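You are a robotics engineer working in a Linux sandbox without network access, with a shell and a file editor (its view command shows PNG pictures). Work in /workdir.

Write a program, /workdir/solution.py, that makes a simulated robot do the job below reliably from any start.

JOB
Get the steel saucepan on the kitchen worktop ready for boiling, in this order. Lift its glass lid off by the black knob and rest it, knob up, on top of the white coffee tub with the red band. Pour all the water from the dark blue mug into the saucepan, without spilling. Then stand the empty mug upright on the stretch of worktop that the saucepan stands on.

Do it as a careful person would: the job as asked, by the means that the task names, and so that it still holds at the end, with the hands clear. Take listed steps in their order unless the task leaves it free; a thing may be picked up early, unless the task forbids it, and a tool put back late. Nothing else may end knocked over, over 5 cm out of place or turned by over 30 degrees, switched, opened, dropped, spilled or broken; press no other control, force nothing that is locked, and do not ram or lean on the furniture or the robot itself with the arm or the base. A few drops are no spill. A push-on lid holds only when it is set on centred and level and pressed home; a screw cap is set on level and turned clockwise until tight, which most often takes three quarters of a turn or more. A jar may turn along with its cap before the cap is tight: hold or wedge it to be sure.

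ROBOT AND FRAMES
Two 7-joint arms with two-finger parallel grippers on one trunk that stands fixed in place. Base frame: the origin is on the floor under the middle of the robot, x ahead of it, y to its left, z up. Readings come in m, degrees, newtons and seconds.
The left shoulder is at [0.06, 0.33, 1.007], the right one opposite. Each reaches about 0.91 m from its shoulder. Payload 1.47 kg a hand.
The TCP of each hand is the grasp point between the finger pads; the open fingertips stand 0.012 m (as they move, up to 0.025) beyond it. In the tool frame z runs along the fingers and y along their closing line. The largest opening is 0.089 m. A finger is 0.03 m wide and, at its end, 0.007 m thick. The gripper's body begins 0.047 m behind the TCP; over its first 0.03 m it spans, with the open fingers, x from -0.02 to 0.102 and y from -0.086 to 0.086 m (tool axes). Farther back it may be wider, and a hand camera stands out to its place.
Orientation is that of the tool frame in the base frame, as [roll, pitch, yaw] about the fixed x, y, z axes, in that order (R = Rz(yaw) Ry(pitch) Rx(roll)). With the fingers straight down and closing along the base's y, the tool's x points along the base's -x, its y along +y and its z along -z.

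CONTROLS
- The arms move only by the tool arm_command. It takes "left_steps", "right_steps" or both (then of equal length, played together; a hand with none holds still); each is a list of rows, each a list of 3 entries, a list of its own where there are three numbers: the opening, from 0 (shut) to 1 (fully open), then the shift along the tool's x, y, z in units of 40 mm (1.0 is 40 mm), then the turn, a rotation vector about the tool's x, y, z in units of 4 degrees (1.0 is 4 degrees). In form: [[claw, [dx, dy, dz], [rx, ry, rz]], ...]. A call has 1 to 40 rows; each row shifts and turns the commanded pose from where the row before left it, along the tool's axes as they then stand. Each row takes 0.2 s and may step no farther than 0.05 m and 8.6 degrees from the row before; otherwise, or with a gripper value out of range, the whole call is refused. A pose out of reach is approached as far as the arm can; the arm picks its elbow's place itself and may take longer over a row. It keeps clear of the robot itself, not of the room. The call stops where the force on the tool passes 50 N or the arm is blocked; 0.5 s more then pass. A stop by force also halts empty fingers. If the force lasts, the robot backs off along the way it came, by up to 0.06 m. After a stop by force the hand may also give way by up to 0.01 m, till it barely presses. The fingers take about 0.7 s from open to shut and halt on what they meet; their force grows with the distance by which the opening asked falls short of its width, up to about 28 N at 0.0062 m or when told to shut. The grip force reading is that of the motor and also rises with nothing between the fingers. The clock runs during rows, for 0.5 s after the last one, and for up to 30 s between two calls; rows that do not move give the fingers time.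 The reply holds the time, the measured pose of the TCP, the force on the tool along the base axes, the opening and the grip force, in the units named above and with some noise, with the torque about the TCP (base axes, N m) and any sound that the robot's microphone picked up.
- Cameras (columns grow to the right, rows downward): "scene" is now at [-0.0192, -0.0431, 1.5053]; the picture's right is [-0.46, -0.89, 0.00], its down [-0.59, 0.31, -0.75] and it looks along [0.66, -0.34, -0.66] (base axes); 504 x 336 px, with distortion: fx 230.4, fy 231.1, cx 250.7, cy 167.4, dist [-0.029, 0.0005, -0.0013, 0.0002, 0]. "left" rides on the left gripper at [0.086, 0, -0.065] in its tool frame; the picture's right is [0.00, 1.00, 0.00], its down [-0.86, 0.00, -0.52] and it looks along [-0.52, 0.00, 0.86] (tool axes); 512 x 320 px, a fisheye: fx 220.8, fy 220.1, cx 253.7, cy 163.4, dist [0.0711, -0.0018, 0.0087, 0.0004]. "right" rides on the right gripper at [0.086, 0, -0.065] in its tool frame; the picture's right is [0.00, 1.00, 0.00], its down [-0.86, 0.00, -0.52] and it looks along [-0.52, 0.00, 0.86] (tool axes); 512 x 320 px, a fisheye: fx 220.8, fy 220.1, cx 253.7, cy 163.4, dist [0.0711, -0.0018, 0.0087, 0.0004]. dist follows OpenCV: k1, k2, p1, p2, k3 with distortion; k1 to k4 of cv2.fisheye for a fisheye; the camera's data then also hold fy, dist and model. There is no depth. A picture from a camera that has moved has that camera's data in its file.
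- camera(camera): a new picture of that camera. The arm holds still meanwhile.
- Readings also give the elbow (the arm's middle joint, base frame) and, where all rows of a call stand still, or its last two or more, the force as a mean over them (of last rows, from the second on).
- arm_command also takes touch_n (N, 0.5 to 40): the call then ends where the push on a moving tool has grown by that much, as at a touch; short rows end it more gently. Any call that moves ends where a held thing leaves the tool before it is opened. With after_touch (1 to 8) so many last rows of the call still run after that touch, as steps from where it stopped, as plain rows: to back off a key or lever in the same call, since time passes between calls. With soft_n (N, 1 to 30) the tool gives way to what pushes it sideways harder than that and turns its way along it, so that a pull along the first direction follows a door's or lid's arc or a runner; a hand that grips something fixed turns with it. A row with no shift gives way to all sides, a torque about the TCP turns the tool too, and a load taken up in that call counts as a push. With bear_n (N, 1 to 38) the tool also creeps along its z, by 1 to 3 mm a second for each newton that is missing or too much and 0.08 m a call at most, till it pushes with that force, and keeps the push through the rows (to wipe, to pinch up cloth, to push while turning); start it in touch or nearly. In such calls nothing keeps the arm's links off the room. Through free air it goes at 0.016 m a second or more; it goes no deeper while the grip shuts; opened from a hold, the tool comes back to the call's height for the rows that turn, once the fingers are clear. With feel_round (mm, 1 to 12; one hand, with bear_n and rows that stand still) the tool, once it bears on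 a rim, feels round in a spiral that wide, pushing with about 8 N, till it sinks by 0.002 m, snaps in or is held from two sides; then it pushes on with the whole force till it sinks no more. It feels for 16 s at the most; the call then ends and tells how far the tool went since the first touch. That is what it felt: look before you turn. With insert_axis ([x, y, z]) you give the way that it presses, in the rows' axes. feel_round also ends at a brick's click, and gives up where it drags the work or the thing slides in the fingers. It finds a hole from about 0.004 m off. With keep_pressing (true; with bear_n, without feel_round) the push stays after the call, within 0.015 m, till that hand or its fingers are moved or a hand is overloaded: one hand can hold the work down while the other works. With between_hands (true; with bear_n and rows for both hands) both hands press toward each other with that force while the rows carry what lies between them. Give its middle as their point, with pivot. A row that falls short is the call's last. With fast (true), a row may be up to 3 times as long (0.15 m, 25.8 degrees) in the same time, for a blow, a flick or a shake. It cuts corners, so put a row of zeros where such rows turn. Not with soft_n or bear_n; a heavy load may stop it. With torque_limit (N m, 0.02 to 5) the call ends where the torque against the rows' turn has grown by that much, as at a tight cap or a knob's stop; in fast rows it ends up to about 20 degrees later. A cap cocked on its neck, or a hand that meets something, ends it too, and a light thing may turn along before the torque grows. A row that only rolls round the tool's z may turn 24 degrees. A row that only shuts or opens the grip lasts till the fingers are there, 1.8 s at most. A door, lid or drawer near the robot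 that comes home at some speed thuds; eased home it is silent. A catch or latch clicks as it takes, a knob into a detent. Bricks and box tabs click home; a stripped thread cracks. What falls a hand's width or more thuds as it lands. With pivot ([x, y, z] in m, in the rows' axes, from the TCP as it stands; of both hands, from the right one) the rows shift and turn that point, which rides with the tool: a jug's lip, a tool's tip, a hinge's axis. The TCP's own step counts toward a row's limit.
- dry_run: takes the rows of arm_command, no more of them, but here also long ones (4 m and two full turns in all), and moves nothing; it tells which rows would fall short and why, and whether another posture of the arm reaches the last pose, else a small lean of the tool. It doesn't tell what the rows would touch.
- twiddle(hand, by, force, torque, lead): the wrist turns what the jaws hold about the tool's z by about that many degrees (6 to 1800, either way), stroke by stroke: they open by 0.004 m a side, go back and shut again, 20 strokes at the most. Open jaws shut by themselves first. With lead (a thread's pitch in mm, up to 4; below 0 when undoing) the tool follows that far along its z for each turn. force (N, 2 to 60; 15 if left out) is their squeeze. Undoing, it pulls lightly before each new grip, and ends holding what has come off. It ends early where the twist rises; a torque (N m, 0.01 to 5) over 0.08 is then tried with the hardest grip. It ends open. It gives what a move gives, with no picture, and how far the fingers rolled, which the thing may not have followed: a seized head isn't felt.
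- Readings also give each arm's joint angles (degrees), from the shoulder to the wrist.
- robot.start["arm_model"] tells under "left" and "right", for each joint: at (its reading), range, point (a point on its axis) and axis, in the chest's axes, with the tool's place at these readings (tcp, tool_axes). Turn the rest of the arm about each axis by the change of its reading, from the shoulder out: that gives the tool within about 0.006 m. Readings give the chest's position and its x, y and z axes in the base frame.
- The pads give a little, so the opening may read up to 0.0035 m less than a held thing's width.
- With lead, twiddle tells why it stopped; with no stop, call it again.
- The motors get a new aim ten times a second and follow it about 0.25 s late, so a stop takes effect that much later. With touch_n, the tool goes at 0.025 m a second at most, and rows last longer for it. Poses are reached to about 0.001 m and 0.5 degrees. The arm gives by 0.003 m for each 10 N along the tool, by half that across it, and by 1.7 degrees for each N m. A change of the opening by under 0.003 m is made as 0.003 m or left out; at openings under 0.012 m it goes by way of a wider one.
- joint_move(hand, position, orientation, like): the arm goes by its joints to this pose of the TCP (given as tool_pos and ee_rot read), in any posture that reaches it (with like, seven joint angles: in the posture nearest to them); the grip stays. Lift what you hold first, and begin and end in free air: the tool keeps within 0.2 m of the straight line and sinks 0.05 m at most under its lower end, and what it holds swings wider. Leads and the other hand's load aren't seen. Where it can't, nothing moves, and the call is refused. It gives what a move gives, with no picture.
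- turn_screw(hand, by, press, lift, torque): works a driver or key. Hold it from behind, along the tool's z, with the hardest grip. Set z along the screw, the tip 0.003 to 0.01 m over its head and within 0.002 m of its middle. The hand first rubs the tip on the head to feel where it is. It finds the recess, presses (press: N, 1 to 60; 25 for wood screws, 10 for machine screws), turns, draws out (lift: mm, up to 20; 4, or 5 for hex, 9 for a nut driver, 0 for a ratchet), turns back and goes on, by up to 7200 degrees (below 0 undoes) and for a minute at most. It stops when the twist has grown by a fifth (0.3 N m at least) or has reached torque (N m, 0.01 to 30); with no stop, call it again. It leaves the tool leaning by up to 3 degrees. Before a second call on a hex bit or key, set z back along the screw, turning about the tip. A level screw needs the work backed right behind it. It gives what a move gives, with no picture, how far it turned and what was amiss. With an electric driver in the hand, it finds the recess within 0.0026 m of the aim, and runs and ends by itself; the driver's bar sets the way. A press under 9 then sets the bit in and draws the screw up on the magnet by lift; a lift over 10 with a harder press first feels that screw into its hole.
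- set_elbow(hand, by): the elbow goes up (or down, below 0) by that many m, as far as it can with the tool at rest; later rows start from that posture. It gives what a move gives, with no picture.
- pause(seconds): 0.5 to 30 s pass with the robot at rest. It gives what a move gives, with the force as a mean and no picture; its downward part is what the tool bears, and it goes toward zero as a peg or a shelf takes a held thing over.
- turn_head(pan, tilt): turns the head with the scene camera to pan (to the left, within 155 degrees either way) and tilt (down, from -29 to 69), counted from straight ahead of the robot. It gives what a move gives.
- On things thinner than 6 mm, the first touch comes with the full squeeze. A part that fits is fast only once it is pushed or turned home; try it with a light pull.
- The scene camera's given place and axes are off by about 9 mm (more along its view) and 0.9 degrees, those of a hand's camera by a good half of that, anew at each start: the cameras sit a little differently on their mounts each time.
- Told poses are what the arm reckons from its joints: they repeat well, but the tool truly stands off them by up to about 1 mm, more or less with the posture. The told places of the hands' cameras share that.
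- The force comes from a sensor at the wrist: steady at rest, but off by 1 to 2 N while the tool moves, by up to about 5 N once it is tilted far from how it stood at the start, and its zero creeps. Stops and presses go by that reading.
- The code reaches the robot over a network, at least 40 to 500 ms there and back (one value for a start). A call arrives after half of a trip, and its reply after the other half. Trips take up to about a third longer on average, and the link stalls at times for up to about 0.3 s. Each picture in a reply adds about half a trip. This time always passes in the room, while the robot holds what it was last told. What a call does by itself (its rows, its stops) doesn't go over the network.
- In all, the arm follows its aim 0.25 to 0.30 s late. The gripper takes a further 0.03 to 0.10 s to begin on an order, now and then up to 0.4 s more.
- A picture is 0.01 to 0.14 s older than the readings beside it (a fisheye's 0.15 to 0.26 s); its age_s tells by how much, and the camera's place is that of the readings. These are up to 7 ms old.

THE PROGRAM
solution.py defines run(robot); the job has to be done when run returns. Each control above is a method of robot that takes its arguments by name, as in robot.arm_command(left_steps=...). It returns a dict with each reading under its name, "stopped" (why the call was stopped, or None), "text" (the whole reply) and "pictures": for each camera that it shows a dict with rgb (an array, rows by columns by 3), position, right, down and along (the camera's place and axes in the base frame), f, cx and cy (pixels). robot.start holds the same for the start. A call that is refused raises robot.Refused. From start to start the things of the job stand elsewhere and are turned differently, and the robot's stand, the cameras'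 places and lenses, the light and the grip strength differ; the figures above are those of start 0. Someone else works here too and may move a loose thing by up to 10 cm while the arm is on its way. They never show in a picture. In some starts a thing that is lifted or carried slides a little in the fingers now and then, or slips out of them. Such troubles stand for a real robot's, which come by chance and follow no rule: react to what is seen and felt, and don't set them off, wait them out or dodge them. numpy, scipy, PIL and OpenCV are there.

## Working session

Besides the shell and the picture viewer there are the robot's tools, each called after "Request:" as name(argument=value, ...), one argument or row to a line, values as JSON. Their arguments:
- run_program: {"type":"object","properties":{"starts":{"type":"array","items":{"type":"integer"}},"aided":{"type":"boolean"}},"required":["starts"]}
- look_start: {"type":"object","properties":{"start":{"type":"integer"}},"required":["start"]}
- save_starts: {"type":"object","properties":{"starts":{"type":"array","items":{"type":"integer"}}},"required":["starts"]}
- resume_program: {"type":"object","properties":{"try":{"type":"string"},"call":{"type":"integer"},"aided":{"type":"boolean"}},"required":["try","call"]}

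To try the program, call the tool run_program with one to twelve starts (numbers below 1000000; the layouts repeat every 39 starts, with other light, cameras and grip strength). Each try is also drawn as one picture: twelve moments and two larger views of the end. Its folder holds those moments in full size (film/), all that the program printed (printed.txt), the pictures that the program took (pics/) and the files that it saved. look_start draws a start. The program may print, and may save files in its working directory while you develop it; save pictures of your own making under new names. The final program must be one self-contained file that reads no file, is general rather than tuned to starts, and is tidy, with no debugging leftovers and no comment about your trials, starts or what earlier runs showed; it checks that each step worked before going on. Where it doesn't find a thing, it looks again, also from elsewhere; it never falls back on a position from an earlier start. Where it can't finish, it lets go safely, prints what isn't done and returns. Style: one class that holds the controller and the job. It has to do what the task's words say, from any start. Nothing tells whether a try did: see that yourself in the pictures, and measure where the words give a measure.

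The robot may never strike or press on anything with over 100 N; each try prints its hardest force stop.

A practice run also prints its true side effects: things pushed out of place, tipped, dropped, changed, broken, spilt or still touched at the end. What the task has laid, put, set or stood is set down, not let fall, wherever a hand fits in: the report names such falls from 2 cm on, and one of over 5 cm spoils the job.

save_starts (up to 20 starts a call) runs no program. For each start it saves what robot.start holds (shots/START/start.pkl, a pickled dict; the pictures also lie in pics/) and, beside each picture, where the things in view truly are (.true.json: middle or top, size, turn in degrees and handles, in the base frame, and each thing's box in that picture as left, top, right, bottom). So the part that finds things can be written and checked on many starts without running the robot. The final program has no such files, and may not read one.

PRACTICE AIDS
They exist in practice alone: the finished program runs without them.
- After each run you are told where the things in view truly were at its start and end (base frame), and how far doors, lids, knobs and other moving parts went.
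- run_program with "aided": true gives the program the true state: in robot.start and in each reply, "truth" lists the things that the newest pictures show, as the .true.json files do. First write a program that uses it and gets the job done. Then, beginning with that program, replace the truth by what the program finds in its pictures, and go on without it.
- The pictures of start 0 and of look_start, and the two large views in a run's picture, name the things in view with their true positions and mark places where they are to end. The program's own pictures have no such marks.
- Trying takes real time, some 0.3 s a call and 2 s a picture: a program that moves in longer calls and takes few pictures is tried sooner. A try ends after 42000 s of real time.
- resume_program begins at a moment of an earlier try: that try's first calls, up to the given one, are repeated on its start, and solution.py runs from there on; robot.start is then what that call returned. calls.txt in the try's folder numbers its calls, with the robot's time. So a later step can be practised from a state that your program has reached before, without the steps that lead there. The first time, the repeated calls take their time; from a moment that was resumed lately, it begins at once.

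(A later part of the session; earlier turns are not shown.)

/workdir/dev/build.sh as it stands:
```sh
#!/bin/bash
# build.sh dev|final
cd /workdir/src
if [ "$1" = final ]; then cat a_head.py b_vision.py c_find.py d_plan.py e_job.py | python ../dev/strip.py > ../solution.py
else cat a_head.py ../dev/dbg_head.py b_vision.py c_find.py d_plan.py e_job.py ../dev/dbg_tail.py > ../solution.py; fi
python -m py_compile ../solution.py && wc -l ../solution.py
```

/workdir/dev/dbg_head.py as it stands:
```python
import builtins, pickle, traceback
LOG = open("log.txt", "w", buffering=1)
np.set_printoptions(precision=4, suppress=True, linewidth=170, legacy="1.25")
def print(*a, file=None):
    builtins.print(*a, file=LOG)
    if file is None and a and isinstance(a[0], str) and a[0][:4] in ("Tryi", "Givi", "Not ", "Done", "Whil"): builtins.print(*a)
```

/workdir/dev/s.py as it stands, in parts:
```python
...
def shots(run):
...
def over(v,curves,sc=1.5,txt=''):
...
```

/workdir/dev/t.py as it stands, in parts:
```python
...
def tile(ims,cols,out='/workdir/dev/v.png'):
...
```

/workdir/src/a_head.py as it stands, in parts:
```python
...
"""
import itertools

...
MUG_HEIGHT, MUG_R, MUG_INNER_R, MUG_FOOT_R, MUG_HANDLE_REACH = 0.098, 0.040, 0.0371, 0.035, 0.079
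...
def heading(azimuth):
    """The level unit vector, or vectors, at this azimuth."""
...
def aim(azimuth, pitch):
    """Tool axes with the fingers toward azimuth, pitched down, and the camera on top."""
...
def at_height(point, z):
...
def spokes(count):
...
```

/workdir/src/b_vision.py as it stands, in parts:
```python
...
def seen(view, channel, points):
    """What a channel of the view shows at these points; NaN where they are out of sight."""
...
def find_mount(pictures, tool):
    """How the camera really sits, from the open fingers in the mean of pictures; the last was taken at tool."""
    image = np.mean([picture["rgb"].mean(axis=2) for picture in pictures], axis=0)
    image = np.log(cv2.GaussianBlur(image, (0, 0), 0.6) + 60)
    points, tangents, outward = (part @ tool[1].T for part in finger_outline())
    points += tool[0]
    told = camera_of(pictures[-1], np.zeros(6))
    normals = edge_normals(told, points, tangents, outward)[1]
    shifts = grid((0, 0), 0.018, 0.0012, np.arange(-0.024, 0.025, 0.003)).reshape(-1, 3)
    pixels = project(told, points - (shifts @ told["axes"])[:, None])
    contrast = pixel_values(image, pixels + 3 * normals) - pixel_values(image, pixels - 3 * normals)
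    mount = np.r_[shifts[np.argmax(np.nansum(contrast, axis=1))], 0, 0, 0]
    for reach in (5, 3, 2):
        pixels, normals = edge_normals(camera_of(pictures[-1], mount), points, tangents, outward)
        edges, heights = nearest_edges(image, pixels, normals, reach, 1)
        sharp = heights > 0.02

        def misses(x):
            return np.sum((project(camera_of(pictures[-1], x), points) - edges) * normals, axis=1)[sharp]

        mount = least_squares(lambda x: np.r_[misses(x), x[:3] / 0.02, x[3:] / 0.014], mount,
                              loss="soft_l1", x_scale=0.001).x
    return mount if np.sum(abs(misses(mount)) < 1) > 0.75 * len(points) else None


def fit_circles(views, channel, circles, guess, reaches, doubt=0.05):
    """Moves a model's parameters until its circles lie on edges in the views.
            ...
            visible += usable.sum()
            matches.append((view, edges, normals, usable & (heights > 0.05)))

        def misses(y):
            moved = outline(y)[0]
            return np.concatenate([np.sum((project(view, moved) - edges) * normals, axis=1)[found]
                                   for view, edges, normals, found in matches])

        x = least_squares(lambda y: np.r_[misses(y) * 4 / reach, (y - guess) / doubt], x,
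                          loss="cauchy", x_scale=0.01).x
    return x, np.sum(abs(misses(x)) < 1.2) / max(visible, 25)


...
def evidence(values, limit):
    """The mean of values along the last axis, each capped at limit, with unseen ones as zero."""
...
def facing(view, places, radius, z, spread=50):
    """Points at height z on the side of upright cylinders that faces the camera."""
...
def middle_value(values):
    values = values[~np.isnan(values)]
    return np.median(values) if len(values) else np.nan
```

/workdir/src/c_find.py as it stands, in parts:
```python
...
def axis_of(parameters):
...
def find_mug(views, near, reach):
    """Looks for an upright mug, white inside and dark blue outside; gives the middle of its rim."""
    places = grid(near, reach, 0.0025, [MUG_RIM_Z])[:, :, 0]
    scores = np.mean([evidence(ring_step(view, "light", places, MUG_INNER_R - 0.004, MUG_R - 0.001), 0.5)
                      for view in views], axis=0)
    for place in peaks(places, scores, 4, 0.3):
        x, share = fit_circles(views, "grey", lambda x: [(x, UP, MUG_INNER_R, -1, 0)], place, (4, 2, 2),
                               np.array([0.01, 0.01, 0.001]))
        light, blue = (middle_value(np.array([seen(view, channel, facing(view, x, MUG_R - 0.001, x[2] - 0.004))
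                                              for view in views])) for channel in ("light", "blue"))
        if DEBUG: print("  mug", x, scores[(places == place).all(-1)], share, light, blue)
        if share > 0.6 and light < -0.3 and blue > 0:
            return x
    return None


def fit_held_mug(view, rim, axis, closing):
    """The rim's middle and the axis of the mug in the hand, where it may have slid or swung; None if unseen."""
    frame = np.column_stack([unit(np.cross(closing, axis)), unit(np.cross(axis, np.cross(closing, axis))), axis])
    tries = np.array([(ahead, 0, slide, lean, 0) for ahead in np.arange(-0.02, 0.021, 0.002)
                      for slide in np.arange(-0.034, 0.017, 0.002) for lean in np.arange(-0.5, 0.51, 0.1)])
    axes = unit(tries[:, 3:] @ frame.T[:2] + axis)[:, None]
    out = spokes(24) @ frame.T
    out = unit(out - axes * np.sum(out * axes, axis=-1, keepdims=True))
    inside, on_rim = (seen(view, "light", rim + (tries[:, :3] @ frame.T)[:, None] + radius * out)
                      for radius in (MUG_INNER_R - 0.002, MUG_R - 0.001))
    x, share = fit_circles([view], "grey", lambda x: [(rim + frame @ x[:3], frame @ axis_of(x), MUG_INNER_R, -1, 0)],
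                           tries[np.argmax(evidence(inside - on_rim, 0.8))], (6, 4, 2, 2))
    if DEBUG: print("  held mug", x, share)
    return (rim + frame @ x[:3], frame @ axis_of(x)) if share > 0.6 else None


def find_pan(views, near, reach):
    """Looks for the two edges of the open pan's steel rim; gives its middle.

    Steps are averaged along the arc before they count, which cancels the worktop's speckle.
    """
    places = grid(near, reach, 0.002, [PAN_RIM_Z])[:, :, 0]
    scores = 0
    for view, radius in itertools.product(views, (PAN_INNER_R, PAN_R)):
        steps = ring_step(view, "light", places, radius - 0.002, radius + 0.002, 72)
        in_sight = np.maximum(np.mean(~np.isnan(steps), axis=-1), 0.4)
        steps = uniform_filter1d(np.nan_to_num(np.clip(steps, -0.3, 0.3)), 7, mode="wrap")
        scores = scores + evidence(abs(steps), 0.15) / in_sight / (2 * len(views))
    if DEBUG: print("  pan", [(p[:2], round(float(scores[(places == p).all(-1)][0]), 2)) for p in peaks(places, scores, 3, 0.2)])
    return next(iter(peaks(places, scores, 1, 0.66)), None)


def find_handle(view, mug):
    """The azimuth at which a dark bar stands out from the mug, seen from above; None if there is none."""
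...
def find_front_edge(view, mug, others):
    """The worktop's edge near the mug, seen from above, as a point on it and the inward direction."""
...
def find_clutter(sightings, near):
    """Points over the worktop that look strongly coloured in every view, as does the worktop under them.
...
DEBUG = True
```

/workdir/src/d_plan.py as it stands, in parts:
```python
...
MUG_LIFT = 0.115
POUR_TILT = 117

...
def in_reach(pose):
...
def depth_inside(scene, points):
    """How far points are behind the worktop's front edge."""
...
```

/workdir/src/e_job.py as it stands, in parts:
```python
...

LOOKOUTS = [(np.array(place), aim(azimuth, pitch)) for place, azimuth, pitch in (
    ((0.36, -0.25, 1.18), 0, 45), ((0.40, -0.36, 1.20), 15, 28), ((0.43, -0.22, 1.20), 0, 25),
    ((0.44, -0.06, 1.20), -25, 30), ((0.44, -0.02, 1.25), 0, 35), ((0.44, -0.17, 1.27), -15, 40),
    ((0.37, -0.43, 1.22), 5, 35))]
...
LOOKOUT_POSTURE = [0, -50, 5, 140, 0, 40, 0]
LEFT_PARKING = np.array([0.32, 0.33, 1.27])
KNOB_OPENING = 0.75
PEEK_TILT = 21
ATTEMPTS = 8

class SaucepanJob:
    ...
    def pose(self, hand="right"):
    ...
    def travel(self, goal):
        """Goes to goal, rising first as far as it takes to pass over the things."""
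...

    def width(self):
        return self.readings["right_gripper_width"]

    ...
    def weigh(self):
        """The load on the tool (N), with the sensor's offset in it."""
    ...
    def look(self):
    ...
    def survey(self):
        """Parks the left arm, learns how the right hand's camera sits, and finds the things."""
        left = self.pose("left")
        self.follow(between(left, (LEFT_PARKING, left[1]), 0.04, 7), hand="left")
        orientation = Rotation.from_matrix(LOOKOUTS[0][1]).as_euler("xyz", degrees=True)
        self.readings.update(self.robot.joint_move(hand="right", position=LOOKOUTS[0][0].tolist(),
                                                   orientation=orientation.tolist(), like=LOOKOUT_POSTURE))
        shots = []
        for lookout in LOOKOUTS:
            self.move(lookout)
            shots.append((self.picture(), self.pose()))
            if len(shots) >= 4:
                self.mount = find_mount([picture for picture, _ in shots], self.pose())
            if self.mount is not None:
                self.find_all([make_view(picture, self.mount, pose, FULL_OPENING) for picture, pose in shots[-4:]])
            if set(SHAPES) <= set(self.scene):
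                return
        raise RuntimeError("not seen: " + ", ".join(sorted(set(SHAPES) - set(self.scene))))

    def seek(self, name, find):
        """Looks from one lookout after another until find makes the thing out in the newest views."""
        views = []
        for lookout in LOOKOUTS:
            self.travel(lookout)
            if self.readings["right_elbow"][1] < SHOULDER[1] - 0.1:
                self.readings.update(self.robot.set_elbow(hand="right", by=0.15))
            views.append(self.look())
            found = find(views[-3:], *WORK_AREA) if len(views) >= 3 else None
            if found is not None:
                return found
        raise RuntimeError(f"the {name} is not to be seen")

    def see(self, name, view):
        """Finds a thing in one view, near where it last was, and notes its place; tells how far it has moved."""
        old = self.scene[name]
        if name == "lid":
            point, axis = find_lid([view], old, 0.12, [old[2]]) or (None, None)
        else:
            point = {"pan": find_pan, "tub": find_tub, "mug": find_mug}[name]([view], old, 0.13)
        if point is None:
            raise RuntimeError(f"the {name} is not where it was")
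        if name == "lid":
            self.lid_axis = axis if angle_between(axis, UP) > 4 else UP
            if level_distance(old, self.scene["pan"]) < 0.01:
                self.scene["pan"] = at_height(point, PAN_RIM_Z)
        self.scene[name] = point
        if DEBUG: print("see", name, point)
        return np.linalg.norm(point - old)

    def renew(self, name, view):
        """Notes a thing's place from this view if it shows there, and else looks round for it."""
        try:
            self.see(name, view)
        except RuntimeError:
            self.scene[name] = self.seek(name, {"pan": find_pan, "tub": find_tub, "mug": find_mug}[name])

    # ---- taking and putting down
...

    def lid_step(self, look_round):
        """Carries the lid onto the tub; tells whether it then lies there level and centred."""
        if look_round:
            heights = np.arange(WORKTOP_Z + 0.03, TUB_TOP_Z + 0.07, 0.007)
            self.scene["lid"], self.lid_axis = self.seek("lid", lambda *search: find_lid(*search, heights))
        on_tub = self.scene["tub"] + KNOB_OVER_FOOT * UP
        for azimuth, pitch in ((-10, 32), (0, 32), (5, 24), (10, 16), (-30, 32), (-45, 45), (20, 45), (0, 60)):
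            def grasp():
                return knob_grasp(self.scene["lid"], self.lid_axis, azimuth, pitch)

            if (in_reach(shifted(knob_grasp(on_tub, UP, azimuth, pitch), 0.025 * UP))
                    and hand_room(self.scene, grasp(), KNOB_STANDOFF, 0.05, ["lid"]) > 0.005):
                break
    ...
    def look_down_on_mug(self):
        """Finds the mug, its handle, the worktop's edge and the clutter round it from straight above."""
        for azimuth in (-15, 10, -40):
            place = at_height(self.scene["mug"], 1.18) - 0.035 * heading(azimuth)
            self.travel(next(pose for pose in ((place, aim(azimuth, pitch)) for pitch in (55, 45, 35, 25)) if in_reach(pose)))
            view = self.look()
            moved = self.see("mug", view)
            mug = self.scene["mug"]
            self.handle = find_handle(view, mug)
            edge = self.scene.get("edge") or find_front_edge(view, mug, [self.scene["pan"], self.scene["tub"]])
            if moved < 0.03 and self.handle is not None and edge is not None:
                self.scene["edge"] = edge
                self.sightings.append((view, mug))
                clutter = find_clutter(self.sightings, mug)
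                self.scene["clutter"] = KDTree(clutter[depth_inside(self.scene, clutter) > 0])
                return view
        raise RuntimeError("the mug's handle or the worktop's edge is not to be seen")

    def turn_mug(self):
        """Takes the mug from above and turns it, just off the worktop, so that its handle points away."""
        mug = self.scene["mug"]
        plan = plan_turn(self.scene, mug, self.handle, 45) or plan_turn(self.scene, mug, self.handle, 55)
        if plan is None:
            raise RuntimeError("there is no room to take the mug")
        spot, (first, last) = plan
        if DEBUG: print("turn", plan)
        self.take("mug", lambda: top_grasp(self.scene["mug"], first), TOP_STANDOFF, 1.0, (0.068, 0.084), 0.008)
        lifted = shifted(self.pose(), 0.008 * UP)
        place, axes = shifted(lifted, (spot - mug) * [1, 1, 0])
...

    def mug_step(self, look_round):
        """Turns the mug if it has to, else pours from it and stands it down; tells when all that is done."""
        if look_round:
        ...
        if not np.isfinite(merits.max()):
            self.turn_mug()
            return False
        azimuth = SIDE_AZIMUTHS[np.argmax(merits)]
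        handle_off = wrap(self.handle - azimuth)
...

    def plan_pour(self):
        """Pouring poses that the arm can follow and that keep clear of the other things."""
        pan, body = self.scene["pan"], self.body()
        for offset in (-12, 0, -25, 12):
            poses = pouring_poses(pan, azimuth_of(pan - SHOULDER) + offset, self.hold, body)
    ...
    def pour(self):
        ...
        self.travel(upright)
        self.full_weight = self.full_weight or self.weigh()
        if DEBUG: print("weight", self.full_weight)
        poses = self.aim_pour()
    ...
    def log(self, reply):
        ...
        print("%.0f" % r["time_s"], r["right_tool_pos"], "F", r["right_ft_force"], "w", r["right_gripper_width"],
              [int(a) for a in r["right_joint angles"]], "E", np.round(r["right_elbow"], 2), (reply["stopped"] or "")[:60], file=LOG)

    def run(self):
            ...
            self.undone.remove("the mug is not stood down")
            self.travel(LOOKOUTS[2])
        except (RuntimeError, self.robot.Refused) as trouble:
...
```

```bash
cd /workdir; cat > dev/ed.py <<'E'
def sub(f,a,b,n=1):
    s=open('/workdir/src/'+f).read(); assert s.count(a)>=1,(f,a); open('/workdir/src/'+f,'w').write(s.replace(a,b) if n==0 else s.replace(a,b,n))
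def block(f,a,b,new):
    s=open('/workdir/src/'+f).read(); i=s.index(a); j=s.index(b,i); open('/workdir/src/'+f,'w').write(s[:i]+new+s[j:])
E
python - <<'E'
exec(open('/workdir/dev/ed.py').read())
sub('b_vision.py','''        x = least_squares(lambda y: np.r_[misses(y) * 4 / reach, (y - guess) / doubt], x,
                          loss="cauchy", x_scale=0.01).x''','''        x = x + least_squares(lambda change: np.r_[misses(x + change) * 4 / reach, (x + change - guess) / doubt],
                              np.zeros(len(x)), loss="cauchy", x_scale=0.01).x''')
sub('b_vision.py','''        mount = least_squares(lambda x: np.r_[misses(x), x[:3] / 0.02, x[3:] / 0.014], mount,
                              loss="soft_l1", x_scale=0.001).x''','''        mount = mount + least_squares(lambda change: np.r_[misses(mount + change), (mount + change) / doubt],
                                      np.zeros(6), loss="soft_l1", x_scale=0.001).x''')
sub('b_vision.py','''contrast, axis=1))], 0, 0, 0]
''','''contrast, axis=1))], 0, 0, 0]
    doubt = np.repeat([0.02, 0.014], 3)
''')
block('c_find.py','        light, blue = (middle_value','            return x\n','''        wall, rim = facing(views, x), x + (MUG_R - 0.001) * spokes(24)
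'''.replace('''        wall, rim = facing(views, x), x + (MUG_R - 0.001) * spokes(24)
''','''        light = middle_value([seen(view, "light", facing(view, x, MUG_R - 0.001, x[2] - 0.004)) for view in views])
        blue = middle_value([seen(view, "blue", x + (MUG_R - 0.001) * spokes(24)) for view in views])
        if DEBUG: print("  mug", x, scores[(places == place).all(-1)], share, light, blue)
        if share > 0.6 and light < -0.25 and blue > 0.02:
'''))
sub('b_vision.py','''    values = values[~np.isnan(values)]
''','''    values = np.array(values)[~np.isnan(values)]
''')
sub('c_find.py','''    x, share = fit_circles([view], "grey", lambda x: [(rim + frame @ x[:3], frame @ axis_of(x), MUG_INNER_R, -1, 0)],
                           tries[np.argmax(evidence(inside - on_rim, 0.8))], (6, 4, 2, 2))''','''    scores = evidence(inside - on_rim, 0.8) - 0.25 * abs(tries[:, 3])
    x, share = fit_circles([view], "grey", lambda x: [(rim + frame @ x[:3], frame @ axis_of(x), MUG_INNER_R, -1, 0)],
                           tries[np.argmax(scores)], (6, 4, 2, 2))''')
sub('c_find.py','axis=-1), 0.4)','axis=-1), 0.45)')
sub('c_find.py','scores, 1, 0.66)','scores, 1, 0.68)')
f='e_job.py'
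sub(f,'LEFT_PARKING =','''HOME = np.array([0.51, -0.06, 1.24]), aim(-10, 60)
HOME_POSTURE = np.array([-2, -3, 39, 83, -19, 78, 48])
LEFT_PARKING =''')
sub(f,'''    def width(self):''','''    def repose(self, pose, posture):
        """Goes by the joints to pose, in the posture nearest to the given one."""
        orientation = Rotation.from_matrix(pose[1]).as_euler("xyz", degrees=True)
        self.readings.update(self.robot.joint_move(hand="right", position=pose[0].tolist(),
                                                   orientation=orientation.tolist(), like=list(posture)))
        if DEBUG: self.log(self.readings)

    def go_home(self):
        """Goes to free air and there unwinds the arm in small hops, so that its elbow does not wander."""
        self.travel(HOME)
        angles = np.array(self.readings["right_joint angles"])
        hops = int(abs(HOME_POSTURE - angles).max() / 30)
        for posture in np.linspace(angles, HOME_POSTURE, hops + 1)[1:]:
            with contextlib.suppress(self.robot.Refused):
                self.repose(HOME, posture.tolist())

    def width(self):''')
sub(f,'like=list(posture)','like=posture')
sub('a_head.py','import itertools','import contextlib\nimport itertools')
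block(f,'        orientation = Rotation.from_matrix(LOOKOUTS[0][1])','        shots = []','        self.repose(LOOKOUTS[0], LOOKOUT_POSTURE)\n')
block(f,'''        views = []
        for lookout in LOOKOUTS:''','            views.append(self.look())','''        self.go_home()
        views = []
        for lookout in LOOKOUTS:
            self.travel(lookout)
''')
sub(f,'''        """Notes a thing's place from this view if it shows there, and else looks round for it."""
        try:
            self.see(name, view)
        except RuntimeError:
            self.scene[name] = self.seek(name, {"pan": find_pan, "tub": find_tub, "mug": find_mug}[name])
''','''        """Like see, but looks round for a thing that this view does not show."""
        try:
            return self.see(name, view)
        except RuntimeError:
            self.scene[name] = self.seek(name, FINDERS[name])
            return np.inf
''')
sub(f,'point = {"pan": find_pan, "tub": find_tub, "mug": find_mug}[name]([view], old, 0.13)','point = FINDERS[name]([view], old, 0.13)')
sub(f,'LOOKOUTS = [','FINDERS = {"pan": find_pan, "tub": find_tub, "mug": find_mug}\nLOOKOUTS = [')
block(f,'        for azimuth in (-15, 10, -40):','    def turn_mug','''        for azimuth in (-15, -15, 10, -40):
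            place = at_height(self.scene["mug"], 1.18) - 0.035 * heading(azimuth)
            poses = [(place, aim(azimuth, pitch)) for pitch in (55, 45, 35, 25)]
            self.travel(next((pose for pose in poses if in_reach(pose)), poses[-1]))
            view = self.look()
            if self.renew("mug", view) > 0.03:
                continue
            mug = self.scene["mug"]
            self.handle = find_handle(view, mug)
            edge = self.scene.get("edge") or find_front_edge(view, mug, [self.scene["pan"], self.scene["tub"]])
            if self.handle is not None and edge is not None:
                self.scene["edge"] = edge
                self.sightings.append((view, mug))
                clutter = find_clutter(self.sightings, mug)
                self.scene["clutter"] = KDTree(clutter[depth_inside(self.scene, clutter) > 0])
                return view
        raise RuntimeError("the mug's handle or the worktop's edge is not to be seen")

''')
sub(f,'''    def mug_step(self, look_round):''','''    def mug_step(self, again):''')
sub(f,'''        if look_round:
            self.scene["mug"] = self.seek("mug", find_mug)
''','''        if again:
            self.go_home()
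''')
sub(f,'''            self.turn_mug()
            return False''','''            self.turn_mug()
            self.go_home()
            return False''')
sub(f,'def lid_step(self, look_round):','def lid_step(self, again):')
sub(f,'        if look_round:\n','        if again:\n')
sub(f,'''        self.full_weight = self.full_weight or self.weigh()
''','''        if self.full_weight is None:
            self.full_weight = self.weigh()
''')
sub(f,'self.travel(LOOKOUTS[2])','self.travel(HOME)')
sub(f,'(reply["stopped"] or "")[:60]','(reply.get("stopped") or "")[:60]')
E
dev/build.sh dev; cat > dev/lg.sh <<'E'
#!/bin/bash
# lg.sh run [from-pattern]
cut -c1-170 /workdir/runs/$1*/log.txt | awk "/${2:-.}/{f=1} f" | grep -v '^LOOK\|^see\|^  ' | sed 's/ F \[[^]]*\]//; s/stopped in row [0-9]* (right hand)://'
E
chmod +x dev/lg.sh
```

```text
1180 ../solution.py
```

Request:
run_program(
  starts=[29,36],
)

```text
start 29: the program ran to its end; ended at 156 s after 78 calls; force stops 0; side effects: none; picture: runs/015_start29/film.png
truly, at the start (base frame, m): saucepan lid middle [0.545, -0.346, 1.008], turned -135.0 degrees; coffee tub middle [0.75, -0.243, 1.004], turned 138.0 degrees; mug middle [0.672, -0.128, 0.959], turned -140.0 degrees; saucepan middle [0.495, -0.396, 0.951], turned -135.0 degrees; left kitchen worktop top [0.75, -0.407, 0.91], turned -135.0 degrees; striped dish towel middle [0.629, -0.432, 1.379], its own corners [[0.62, -0.416, 1.164], [0.622, -0.473, 1.18], [0.559, -0.415, 1.581], [0.679, -0.41, 1.492]], 14% lying open
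truly, at the end (base frame, m): saucepan lid middle [0.751, -0.243, 1.126], turned -135.0 degrees; coffee tub middle [0.75, -0.243, 1.004], turned 138.0 degrees; mug middle [0.622, -0.214, 0.959], turned -76.0 degrees; saucepan middle [0.494, -0.397, 0.951], turned -135.0 degrees; left kitchen worktop top [0.75, -0.407, 0.91], turned -135.0 degrees; lid middle [0.75, -0.243, 1.096], turned 138.0 degrees; plastic cup middle [0.813, -0.049, 0.965], turned -135.0 degrees; striped dish towel middle [0.629, -0.432, 1.379], its own corners [[0.62, -0.416, 1.164], [0.622, -0.473, 1.18], [0.559, -0.415, 1.581], [0.679, -0.41, 1.492]], 14% lying open
Done.

start 36: the program ran to its end; ended at 204 s after 91 calls; force stops 0; side effects: none; picture: runs/015_start36/film.png
truly, at the start (base frame, m): saucepan lid middle [0.509, -0.311, 1.008], turned -135.0 degrees; coffee tub middle [0.788, -0.217, 1.004], turned 137.0 degrees; mug middle [0.675, -0.106, 0.959], turned 128.0 degrees; saucepan middle [0.459, -0.361, 0.951], turned -135.0 degrees; left kitchen worktop top [0.715, -0.372, 0.91], turned -135.0 degrees; striped dish towel middle [0.593, -0.397, 1.379], its own corners [[0.585, -0.381, 1.164], [0.586, -0.437, 1.18], [0.524, -0.379, 1.581], [0.643, -0.375, 1.492]], 14% lying open
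truly, at the end (base frame, m): saucepan lid middle [0.79, -0.217, 1.126], turned -135.0 degrees; coffee tub middle [0.788, -0.217, 1.004], turned 136.0 degrees; mug middle [0.603, -0.18, 0.959], turned -34.0 degrees; saucepan middle [0.459, -0.362, 0.951], turned -135.0 degrees; left kitchen worktop top [0.715, -0.372, 0.91], turned -135.0 degrees; lid middle [0.788, -0.217, 1.096], turned 136.0 degrees; striped dish towel middle [0.593, -0.397, 1.379], its own corners [[0.585, -0.381, 1.164], [0.586, -0.437, 1.18], [0.524, -0.379, 1.581], [0.643, -0.375, 1.492]], 14% lying open; plastic cup middle [0.778, -0.014, 0.965], turned -135.0 degrees
Done.
```

```bash
cd /workdir; dev/lg.sh 015_start29 'lid off'; dev/lg.sh 015_start36 'lid off' | head -42
```

```text
lid off [0.0005 0.0005 0.0001] [0. 0. 1.]
52 [0.6532, -0.1062, 1.1793] w 0.0884 [-20, 22, 65, 76, -50, 75, 60] E [ 0.2  -0.33  1.27] 
turn (array([ 0.5971, -0.1764,  1.0083]), (0.0, 55.0))
56 [0.6419, -0.1168, 1.0441] w 0.0884 [-44, 14, 72, 111, -52, 36, 59] E [ 0.16 -0.36  1.29] 
57 [0.6512, -0.1169, 1.0317] w 0.0884 [-39, 17, 68, 110, -57, 36, 61] E [ 0.17 -0.36  1.28] 
61 [0.6871, -0.1169, 0.9897] w 0.0884 [-30, 28, 59, 104, -69, 37, 67] E [ 0.22 -0.37  1.25] 
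68 [0.5963, -0.1765, 0.9977] w 0.0812 [-87, 12, 105, 128, -58, 25, 62] E [ 0.11 -0.38  1.3 ] 
73 [0.5965, -0.1764, 0.9981] w 0.0812 [-74, 58, 96, 122, -51, 38, -12] E [ 0.18 -0.55  1.17] 
75 [0.5966, -0.1767, 0.9897] w 0.0812 [-73, 58, 95, 123, -51, 37, -12] E [ 0.18 -0.55  1.17]  the force on the tool cha
79 [0.5703, -0.2141, 1.0435] w 0.0888 [-84, 60, 106, 124, -46, 46, -15] E [ 0.14 -0.57  1.17] 
82 [0.5107, -0.0596, 1.2404] w 0.0888 [-87, 3, 130, 83, -26, 80, 52] E [ 0.1  -0.31  1.3 ] 
84 [0.5103, -0.0603, 1.2402] w 0.0888 [-53, 12, 106, 82, -37, 85, 59] E [ 0.13 -0.34  1.3 ] 
86 [0.5097, -0.0599, 1.24] w 0.0888 [-31, -7, 65, 84, -14, 77, 45] E [ 0.07 -0.28  1.3 ] 
87 [0.5099, -0.06, 1.2398] w 0.0888 [0, -3, 38, 84, -20, 78, 49] E [ 0.08 -0.3   1.3 ] 
89 [0.5625, -0.1683, 1.1795] w 0.0888 [-5, -11, 27, 105, -18, 58, 44] E [ 0.05 -0.3   1.3 ] 
side -60.0 -24.0
93 [0.5549, -0.1019, 0.9607] w 0.0888 [22, 41, 38, 94, -85, 116, 137] E [ 0.26 -0.22  1.2 ] 
95 [0.5615, -0.1158, 0.9606] w 0.0888 [19, 40, 39, 96, -86, 114, 137] E [ 0.26 -0.23  1.2 ] 
99 [0.5943, -0.1727, 0.9601] w 0.0888 [12, 36, 37, 102, -88, 107, 136] E [ 0.25 -0.26  1.22] 
104 [0.5947, -0.1724, 1.0746] w 0.0796 [9, 25, 40, 99, -86, 107, 123] E [ 0.21 -0.27  1.25] 
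hold [15.1294  0.5761  3.2543] 0.4810649442004734
110 [0.5275, -0.395, 1.1096] w 0.0796 [1, -31, -9, 144, -151, 15, 147] E [-0.05 -0.34  1.28] 
weight 4.3
114 [0.4828, -0.406, 1.1048] w 0.0796 [-10, -41, 0, 151, -151, 12, 131] E [-0.09 -0.3   1.26] 
hold [15.2657  0.5779  3.0947] 20.836943506803255
117 [0.5234, -0.4021, 1.0939] w 0.0796 [-8, -31, 0, 147, -149, 18, 131] E [-0.04 -0.31  1.28] 
124 [0.5353, -0.3551, 1.0925] w 0.0796 [-37, -35, 43, 152, -139, 37, 51] E [-0.03 -0.22  1.27] 
hold [15.0974  0.6469  3.1326] 117.1167117993313
133 [0.5239, -0.3992, 1.0939] w 0.0796 [0, -31, -8, 146, -152, 17, 148] E [-0.05 -0.34  1.28] 
134 [0.5282, -0.3949, 1.1089] w 0.0796 [3, -31, -12, 145, -150, 16, 146] E [-0.05 -0.35  1.28] 
lighter 1.0
142 [0.6145, -0.1933, 1.0239] w 0.0796 [10, 20, 31, 111, -89, 90, 128] E [ 0.2  -0.28  1.27] 
hold [14.2198  0.5945  2.0975] 0.33111847458301236
144 [0.6158, -0.1935, 1.0061] w 0.0796 [10, 22, 30, 111, -90, 90, 130] E [ 0.2  -0.28  1.26] 
146 [0.6148, -0.193, 0.9944] w 0.0796 [11, 23, 30, 111, -90, 90, 131] E [ 0.21 -0.27  1.26]  the force on the tool chan
150 [0.5638, -0.1318, 0.9946] w 0.0888 [18, 24, 33, 110, -85, 99, 132] E [ 0.2  -0.25  1.25] 
154 [0.583, -0.1874, 1.1802] w 0.0888 [3, -8, 17, 103, -20, 57, 43] E [ 0.06 -0.31  1.3 ] 
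156 [0.51, -0.0597, 1.2394] w 0.0888 [10, -2, 28, 84, -21, 78, 50] E [ 0.09 -0.3   1.3 ] 
Done.
lid off [ 0.0011  0.0011 -0.0006] [0. 0. 1.]
58 [0.6539, -0.1128, 1.1798] w 0.0883 [-18, 19, 59, 77, -46, 72, 58] E [ 0.19 -0.33  1.27] 
turn (array([ 0.6274, -0.0914,  1.0083]), (-10.0, -25.0))
63 [0.6425, -0.1129, 1.044] w 0.0883 [-29, 13, 59, 107, -53, 42, 69] E [ 0.16 -0.34  1.29] 
65 [0.653, -0.1155, 1.0317] w 0.0883 [-28, 16, 59, 106, -58, 43, 72] E [ 0.18 -0.34  1.28] 
68 [0.687, -0.1217, 0.9911] w 0.0883 [-22, 25, 53, 102, -66, 44, 75] E [ 0.22 -0.35  1.26] 
75 [0.6275, -0.0919, 0.9991] w 0.0812 [-25, 16, 58, 110, -62, 43, 79] E [ 0.18 -0.34  1.28] 
77 [0.6279, -0.0915, 0.9986] w 0.0812 [-14, 21, 54, 103, -63, 59, 92] E [ 0.2  -0.32  1.27] 
79 [0.6275, -0.0908, 0.9916] w 0.0812 [-14, 21, 53, 104, -64, 58, 93] E [ 0.2  -0.32  1.27]  the force on the tool change
84 [0.5875, -0.0722, 1.0459] w 0.0888 [-15, 12, 57, 104, -54, 61, 89] E [ 0.16 -0.31  1.29] 
86 [0.5098, -0.0598, 1.2398] w 0.0888 [-19, -4, 57, 83, -18, 78, 48] E [ 0.08 -0.29  1.3 ] 
89 [0.5939, -0.0809, 1.1799] w 0.0888 [-18, 6, 56, 88, -35, 67, 59] E [ 0.13 -0.31  1.29] 
turn (array([ 0.628 , -0.0906,  1.0086]), (65.0, -50.0))
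94 [0.6086, -0.1314, 1.0446] w 0.0888 [-20, 4, 32, 111, 41, 47, -78] E [ 0.13 -0.33  1.3 ] 
96 [0.6132, -0.1214, 1.0319] w 0.0888 [-19, 6, 32, 110, 40, 44, -76] E [ 0.14 -0.33  1.29] 
100 [0.6279, -0.09, 0.9896] w 0.0888 [-15, 14, 33, 109, 37, 36, -75] E [ 0.18 -0.33  1.28] 
104 [0.6281, -0.0901, 0.9974] w 0.0805 [-15, 13, 33, 109, 37, 37, -74] E [ 0.18 -0.33  1.28] 
113 [0.6286, -0.0899, 0.9968] w 0.0805 [33, 23, 2, 89, -44, 68, 100] E [ 0.19 -0.24  1.26] 
115 [0.6272, -0.0902, 0.9982] w 0.0805 [34, 24, 2, 87, -43, 71, 102] E [ 0.2  -0.23  1.25] 
117 [0.6278, -0.0902, 0.9896] w 0.0805 [34, 24, 2, 88, -43, 70, 102] E [ 0.2  -0.23  1.25]  the force on the tool changed
121 [0.5981, -0.0564, 1.044] w 0.0888 [38, 22, 3, 82, -42, 79, 101] E [ 0.18 -0.23  1.26] 
124 [0.5094, -0.0601, 1.2394] w 0.0888 [33, -2, 6, 84, -22, 78, 50] E [ 0.09 -0.3   1.3 ] 
126 [0.51, -0.0598, 1.2399] w 0.0888 [12, -2, 27, 84, -21, 78, 50] E [ 0.09 -0.3   1.3 ] 
128 [0.5938, -0.0816, 1.1799] w 0.0888 [10, 4, 24, 88, -30, 66, 56] E [ 0.12 -0.3   1.3 ] 
side -10.0 6.0
133 [0.5439, -0.0766, 0.9606] w 0.0888 [13, 7, 32, 136, -114, 65, 144] E [ 0.13 -0.28  1.29] 
135 [0.5586, -0.0782, 0.9605] w 0.0888 [13, 9, 31, 135, -116, 64, 143] E [ 0.14 -0.28  1.29] 
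139 [0.6227, -0.0897, 0.9596] w 0.0888 [10, 16, 27, 126, -122, 60, 142] E [ 0.18 -0.28  1.27] 
145 [0.6229, -0.0896, 1.0751] w 0.0796 [7, 2, 27, 122, -111, 48, 128] E [ 0.12 -0.3   1.3 ] 
hold [48.0214  0.2692 -2.7594] 0.13427588289880557
153 [0.4965, -0.3603, 1.0741] w 0.0796 [9, -38, -14, 155, -153, 20, 147] E [-0.08 -0.37  1.27] 
weight 4.6
158 [0.4507, -0.3879, 1.073] w 0.0796 [-2, -49, -8, 161, -156, 14, 130] E [-0.13 -0.33  1.24] 
hold [48.3981  0.6033 -2.5143] 20.710735016424945
161 [0.4881, -0.3806, 1.0636] w 0.0796 [0, -38, -5, 157, -154, 21, 132] E [-0.08 -0.33  1.27] 
169 [0.4934, -0.3526, 1.0917] w 0.0796 [-33, -46, 38, 159, -148, 30, 62] E [-0.08 -0.2   1.24] 
hold [48.346   0.681  -2.8372] 116.79488132349385
178 [0.4908, -0.3678, 1.0603] w 0.0796 [10, -39, -15, 157, -155, 22, 146] E [-0.08 -0.37  1.27] 
180 [0.4971, -0.3602, 1.0753] w 0.0796 [10, -38, -15, 154, -152, 20, 145] E [-0.08 -0.37  1.27] 
lighter 1.4999999999999996
188 [0.5855, -0.1672, 0.9894] w 0.0796 [17, 15, 25, 122, -93, 82, 135] E [ 0.17 -0.27  1.28] 
hold [48.6182  0.1686 -2.4666] 0.2431182294275626
```

```bash
cd /workdir; cat > dev/show.py <<'E'
exec(open('/workdir/dev/s.py').read())
# show.py run scale cols idx...
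S=shots(sys.argv[1]); sc=float(sys.argv[2])
tile([over(S[int(i)],[],sc,i+' '+S[int(i)]['caller']) for i in sys.argv[4:]],int(sys.argv[3]))
E
grep LOOK runs/015_start29/log.txt | tr '\n' ' '; python dev/show.py 015_start29 1 3 6 8 13 14 15 16
```

```text
LOOK 0 take t=20 LOOK 1 check_between_fingers t=25 LOOK 2 measure_hold t=30 LOOK 3 lid_step t=33 LOOK 4 measure_hold t=39 LOOK 5 lid_on_tub t=49 LOOK 6 look_down_on_mug t=52 LOOK 7 take t=56 LOOK 8 check_between_fingers t=61 LOOK 9 look_down_on_mug t=89 LOOK 10 take t=93 LOOK 11 check_between_fingers t=99 LOOK 12 measure_hold t=104 LOOK 13 measure_hold t=114 LOOK 14 measure_hold t=124 LOOK 15 measure_hold t=142 LOOK 16 look_down_on_mug t=154 
```

View /workdir/dev/v.png

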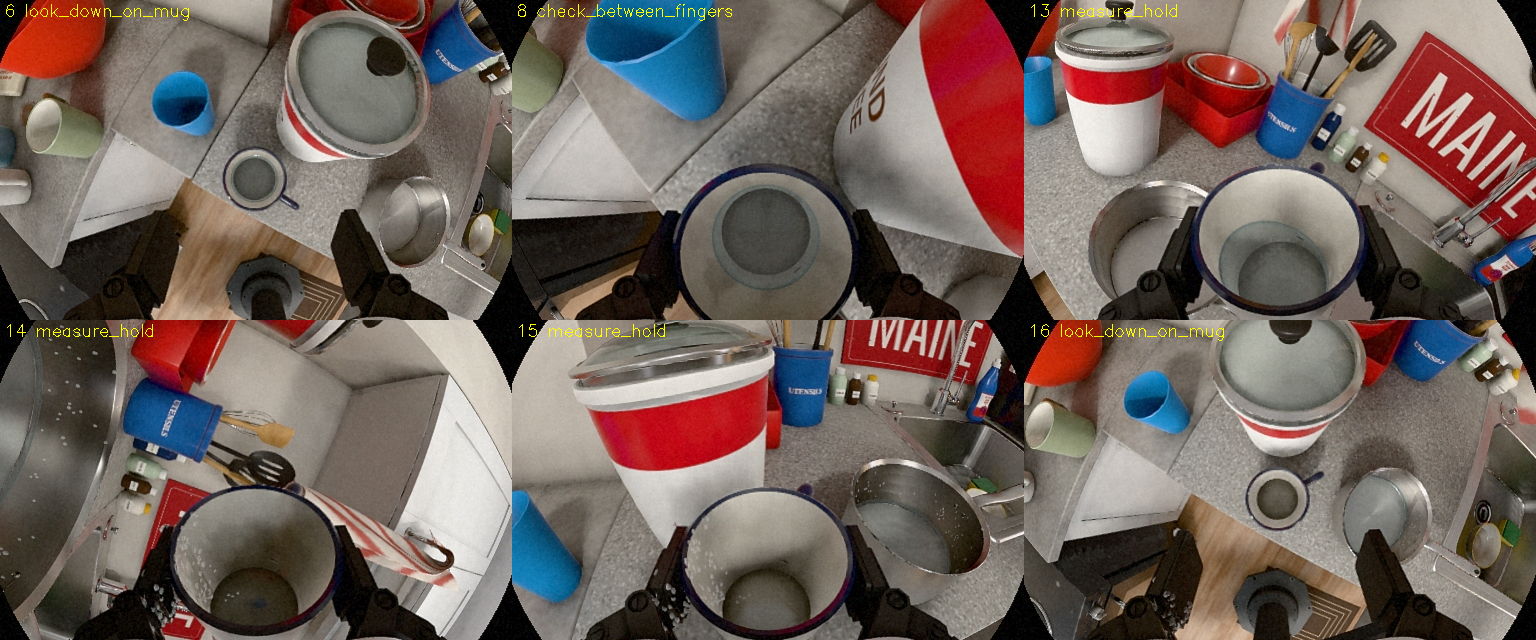

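```bash
cd /workdir; python - <<'E'
exec(open('/workdir/dev/ed.py').read())
f='e_job.py'
sub(f,'''        pan, body = self.scene["pan"], self.body()
''','''        if self.hold[0] @ self.hold[1] < 0.03:
            raise RuntimeError("the mug has slid down so far that the water would run over a finger")
        pan, body = self.scene["pan"], self.body()
''')
sub(f,'ATTEMPTS = 8','ATTEMPTS = 12')
sub('d_plan.py','POUR_TILT = 117','POUR_TILT = 114')
E
dev/build.sh dev
```

```text
1182 ../solution.py
```

Request:
run_program(
  starts=[1,7,14,26,10,35,6,8],
)

```text
start 1: the program ran to its end; ended at 125 s after 61 calls; force stops 0; side effects: none; picture: runs/016_start1/film.png
truly, at the start (base frame, m): saucepan lid middle [0.509, -0.382, 1.008], turned -135.0 degrees; coffee tub middle [0.753, -0.307, 1.004], turned -135.0 degrees; mug middle [0.614, -0.204, 0.959], turned -112.0 degrees; saucepan middle [0.459, -0.432, 0.951], turned -135.0 degrees; left kitchen worktop top [0.715, -0.442, 0.91], turned -135.0 degrees; striped dish towel middle [0.593, -0.467, 1.379], its own corners [[0.585, -0.451, 1.164], [0.586, -0.508, 1.18], [0.524, -0.45, 1.581], [0.644, -0.446, 1.492]], 14% lying open
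truly, at the end (base frame, m): saucepan lid middle [0.753, -0.307, 1.126], turned -135.0 degrees; coffee tub middle [0.753, -0.307, 1.004], turned -135.0 degrees; mug middle [0.59, -0.265, 0.959], turned -91.0 degrees; saucepan middle [0.459, -0.432, 0.951], turned -135.0 degrees; left kitchen worktop top [0.715, -0.442, 0.91], turned -135.0 degrees; lid middle [0.753, -0.307, 1.096], turned -135.0 degrees; plastic cup middle [0.778, -0.085, 0.965], turned -135.0 degrees; striped dish towel middle [0.593, -0.467, 1.379], its own corners [[0.585, -0.451, 1.164], [0.586, -0.508, 1.18], [0.524, -0.45, 1.581], [0.644, -0.446, 1.492]], 14% lying open
Done.

start 7: the program ran to its end; ended at 125 s after 61 calls; force stops 0; side effects: none; picture: runs/016_start7/film.png
truly, at the start (base frame, m): saucepan lid middle [0.509, -0.311, 1.008], turned -135.0 degrees; coffee tub middle [0.738, -0.221, 1.004], turned 143.0 degrees; mug middle [0.584, -0.143, 0.959], turned -110.0 degrees; saucepan middle [0.459, -0.361, 0.951], turned -135.0 degrees; left kitchen worktop top [0.715, -0.372, 0.91], turned -135.0 degrees; striped dish towel middle [0.593, -0.397, 1.379], its own corners [[0.585, -0.381, 1.164], [0.586, -0.437, 1.18], [0.524, -0.379, 1.581], [0.643, -0.375, 1.492]], 14% lying open
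truly, at the end (base frame, m): saucepan lid middle [0.739, -0.22, 1.126], turned -131.0 degrees; coffee tub middle [0.738, -0.221, 1.004], turned 142.0 degrees; mug middle [0.59, -0.191, 0.959], turned -92.0 degrees; saucepan middle [0.459, -0.361, 0.951], turned -135.0 degrees; left kitchen worktop top [0.715, -0.372, 0.91], turned -135.0 degrees; lid middle [0.738, -0.221, 1.096], turned 142.0 degrees; striped dish towel middle [0.593, -0.397, 1.379], its own corners [[0.585, -0.381, 1.164], [0.586, -0.437, 1.18], [0.524, -0.379, 1.581], [0.643, -0.375, 1.492]], 14% lying open; plastic cup middle [0.778, -0.014, 0.965], turned -135.0 degrees
truly, parts that move: left kitchen cupboard door turns from 0 (shut) to 94 (open) degrees: 0 at the start, 0 to 0 on the way, 0 at the end
Done.

start 14: the program ran to its end; ended at 118 s after 61 calls; force stops 0; side effects: none; picture: runs/016_start14/film.png
truly, at the start (base frame, m): saucepan lid middle [0.544, -0.347, 1.008], turned -135.0 degrees; coffee tub middle [0.768, -0.283, 1.004], turned 49.0 degrees; mug middle [0.682, -0.128, 0.959], turned -112.0 degrees; saucepan middle [0.494, -0.397, 0.951], turned -135.0 degrees; left kitchen worktop top [0.75, -0.407, 0.91], turned -135.0 degrees; striped dish towel middle [0.629, -0.432, 1.379], its own corners [[0.62, -0.416, 1.164], [0.622, -0.473, 1.18], [0.559, -0.415, 1.581], [0.679, -0.41, 1.492]], 14% lying open
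truly, at the end (base frame, m): saucepan lid middle [0.768, -0.283, 1.126], turned -135.0 degrees; coffee tub middle [0.768, -0.283, 1.004], turned 49.0 degrees; mug middle [0.628, -0.227, 0.959], turned -92.0 degrees; saucepan middle [0.495, -0.396, 0.951], turned -135.0 degrees; left kitchen worktop top [0.75, -0.407, 0.91], turned -135.0 degrees; lid middle [0.768, -0.283, 1.096], turned 49.0 degrees; plastic cup middle [0.813, -0.049, 0.965], turned -135.0 degrees; striped dish towel middle [0.629, -0.432, 1.379], its own corners [[0.62, -0.416, 1.164], [0.622, -0.473, 1.18], [0.559, -0.415, 1.581], [0.679, -0.41, 1.492]], 14% lying open
Done.

start 26: the program ran to its end; ended at 118 s after 61 calls; force stops 0; side effects: none; picture: runs/016_start26/film.png
truly, at the start (base frame, m): saucepan lid middle [0.509, -0.382, 1.008], turned -135.0 degrees; coffee tub middle [0.753, -0.307, 1.004], turned -135.0 degrees; mug middle [0.583, -0.216, 0.959], turned -95.0 degrees; saucepan middle [0.459, -0.432, 0.951], turned -135.0 degrees; left kitchen worktop top [0.715, -0.442, 0.91], turned -135.0 degrees; striped dish towel middle [0.593, -0.467, 1.379], its own corners [[0.585, -0.451, 1.164], [0.586, -0.508, 1.18], [0.524, -0.45, 1.581], [0.644, -0.446, 1.492]], 14% lying open
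truly, at the end (base frame, m): saucepan lid middle [0.755, -0.304, 1.126], turned -135.0 degrees; coffee tub middle [0.753, -0.308, 1.004], turned -135.0 degrees; mug middle [0.587, -0.263, 0.959], turned -75.0 degrees; saucepan middle [0.459, -0.432, 0.951], turned -135.0 degrees; left kitchen worktop top [0.715, -0.442, 0.91], turned -135.0 degrees; lid middle [0.753, -0.308, 1.096], turned -135.0 degrees; plastic cup middle [0.778, -0.085, 0.965], turned -135.0 degrees; striped dish towel middle [0.593, -0.467, 1.379], its own corners [[0.585, -0.451, 1.164], [0.586, -0.508, 1.18], [0.524, -0.45, 1.581], [0.644, -0.446, 1.492]], 14% lying open
Done.

start 10: the program ran to its end; ended at 203 s after 109 calls; force stops 0; side effects: none; picture: runs/016_start10/film.png
truly, at the start (base frame, m): saucepan lid middle [0.509, -0.311, 1.008], turned -135.0 degrees; coffee tub middle [0.753, -0.237, 1.004], turned -135.0 degrees; mug middle [0.627, -0.116, 0.959], turned 55.0 degrees; saucepan middle [0.459, -0.361, 0.951], turned -135.0 degrees; left kitchen worktop top [0.715, -0.372, 0.91], turned -135.0 degrees; striped dish towel middle [0.593, -0.397, 1.379], its own corners [[0.585, -0.381, 1.164], [0.586, -0.437, 1.18], [0.524, -0.379, 1.581], [0.643, -0.375, 1.492]], 14% lying open
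truly, at the end (base frame, m): saucepan lid middle [0.757, -0.237, 1.126], turned -131.0 degrees; coffee tub middle [0.753, -0.237, 1.004], turned -135.0 degrees; mug middle [0.606, -0.176, 0.959], turned -17.0 degrees; saucepan middle [0.459, -0.36, 0.951], turned -135.0 degrees; left kitchen worktop top [0.715, -0.372, 0.91], turned -135.0 degrees; lid middle [0.753, -0.237, 1.096], turned -135.0 degrees; striped dish towel middle [0.593, -0.397, 1.379], its own corners [[0.585, -0.381, 1.164], [0.586, -0.437, 1.18], [0.524, -0.379, 1.581], [0.643, -0.375, 1.492]], 14% lying open; plastic cup middle [0.778, -0.014, 0.965], turned -135.0 degrees
Trying again: the lid slipped out of the fingers
Trying again: the lid slipped out of the fingers
Done.

start 35: the program ran to its end; ended at 123 s after 61 calls; force stops 0; side effects: none; picture: runs/016_start35/film.png
truly, at the start (base frame, m): saucepan lid middle [0.509, -0.382, 1.008], turned -135.0 degrees; coffee tub middle [0.784, -0.276, 1.004], turned -124.0 degrees; mug middle [0.615, -0.19, 0.959], turned 44.0 degrees; saucepan middle [0.459, -0.432, 0.951], turned -135.0 degrees; left kitchen worktop top [0.715, -0.442, 0.91], turned -135.0 degrees
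truly, at the end (base frame, m): saucepan lid middle [0.784, -0.274, 1.126], turned -135.0 degrees; coffee tub middle [0.784, -0.277, 1.004], turned -125.0 degrees; mug middle [0.61, -0.24, 0.959], turned 10.0 degrees; saucepan middle [0.459, -0.432, 0.951], turned -135.0 degrees; left kitchen worktop top [0.715, -0.442, 0.91], turned -135.0 degrees; lid middle [0.784, -0.277, 1.096], turned -125.0 degrees; plastic cup middle [0.778, -0.085, 0.965], turned -135.0 degrees; striped dish towel middle [0.593, -0.467, 1.379], its own corners [[0.585, -0.451, 1.164], [0.586, -0.508, 1.18], [0.524, -0.45, 1.581], [0.644, -0.446, 1.492]], 14% lying open
Done.

start 6: the program ran to its end; ended at 152 s after 75 calls; force stops 0; side effects: none; picture: runs/016_start6/film.png
truly, at the start (base frame, m): saucepan lid middle [0.544, -0.347, 1.008], turned -135.0 degrees; coffee tub middle [0.788, -0.272, 1.004], turned -135.0 degrees; mug middle [0.638, -0.193, 0.959], turned 63.0 degrees; saucepan middle [0.494, -0.397, 0.951], turned -135.0 degrees; left kitchen worktop top [0.75, -0.407, 0.91], turned -135.0 degrees; striped dish towel middle [0.629, -0.432, 1.379], its own corners [[0.62, -0.416, 1.164], [0.622, -0.473, 1.18], [0.559, -0.415, 1.581], [0.679, -0.41, 1.492]], 14% lying open
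truly, at the end (base frame, m): saucepan lid middle [0.786, -0.27, 1.126], turned -133.0 degrees; coffee tub middle [0.788, -0.273, 1.004], turned -136.0 degrees; mug middle [0.634, -0.215, 0.959], turned -23.0 degrees; saucepan middle [0.495, -0.396, 0.951], turned -135.0 degrees; left kitchen worktop top [0.75, -0.407, 0.91], turned -135.0 degrees; lid middle [0.788, -0.273, 1.096], turned -136.0 degrees; plastic cup middle [0.813, -0.049, 0.965], turned -135.0 degrees; striped dish towel middle [0.629, -0.432, 1.379], its own corners [[0.62, -0.416, 1.164], [0.622, -0.473, 1.18], [0.559, -0.415, 1.581], [0.679, -0.41, 1.492]], 14% lying open
truly, parts that move: left kitchen cupboard door turns from 0 (shut) to 94 (open) degrees: 0 at the start, 0 to 0 on the way, 0 at the end
Done.

start 8: the program ran to its end; ended at 155 s after 77 calls; force stops 0; side effects: none; picture: runs/016_start8/film.png
truly, at the start (base frame, m): saucepan lid middle [0.509, -0.311, 1.008], turned -135.0 degrees; coffee tub middle [0.753, -0.237, 1.004], turned -135.0 degrees; mug middle [0.616, -0.113, 0.959], turned -174.0 degrees; saucepan middle [0.459, -0.361, 0.951], turned -135.0 degrees; left kitchen worktop top [0.715, -0.372, 0.91], turned -135.0 degrees; striped dish towel middle [0.593, -0.397, 1.379], its own corners [[0.585, -0.381, 1.164], [0.586, -0.437, 1.18], [0.524, -0.379, 1.581], [0.643, -0.375, 1.492]], 14% lying open
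truly, at the end (base frame, m): saucepan lid middle [0.754, -0.237, 1.126], turned -135.0 degrees; coffee tub middle [0.753, -0.237, 1.004], turned -135.0 degrees; mug middle [0.592, -0.189, 0.959], turned -69.0 degrees; saucepan middle [0.459, -0.361, 0.951], turned -135.0 degrees; left kitchen worktop top [0.715, -0.372, 0.91], turned -135.0 degrees; lid middle [0.753, -0.237, 1.096], turned -135.0 degrees; striped dish towel middle [0.593, -0.397, 1.379], its own corners [[0.585, -0.381, 1.164], [0.586, -0.437, 1.18], [0.524, -0.379, 1.581], [0.643, -0.375, 1.492]], 14% lying open; plastic cup middle [0.778, -0.014, 0.965], turned -135.0 degrees
Done.
```

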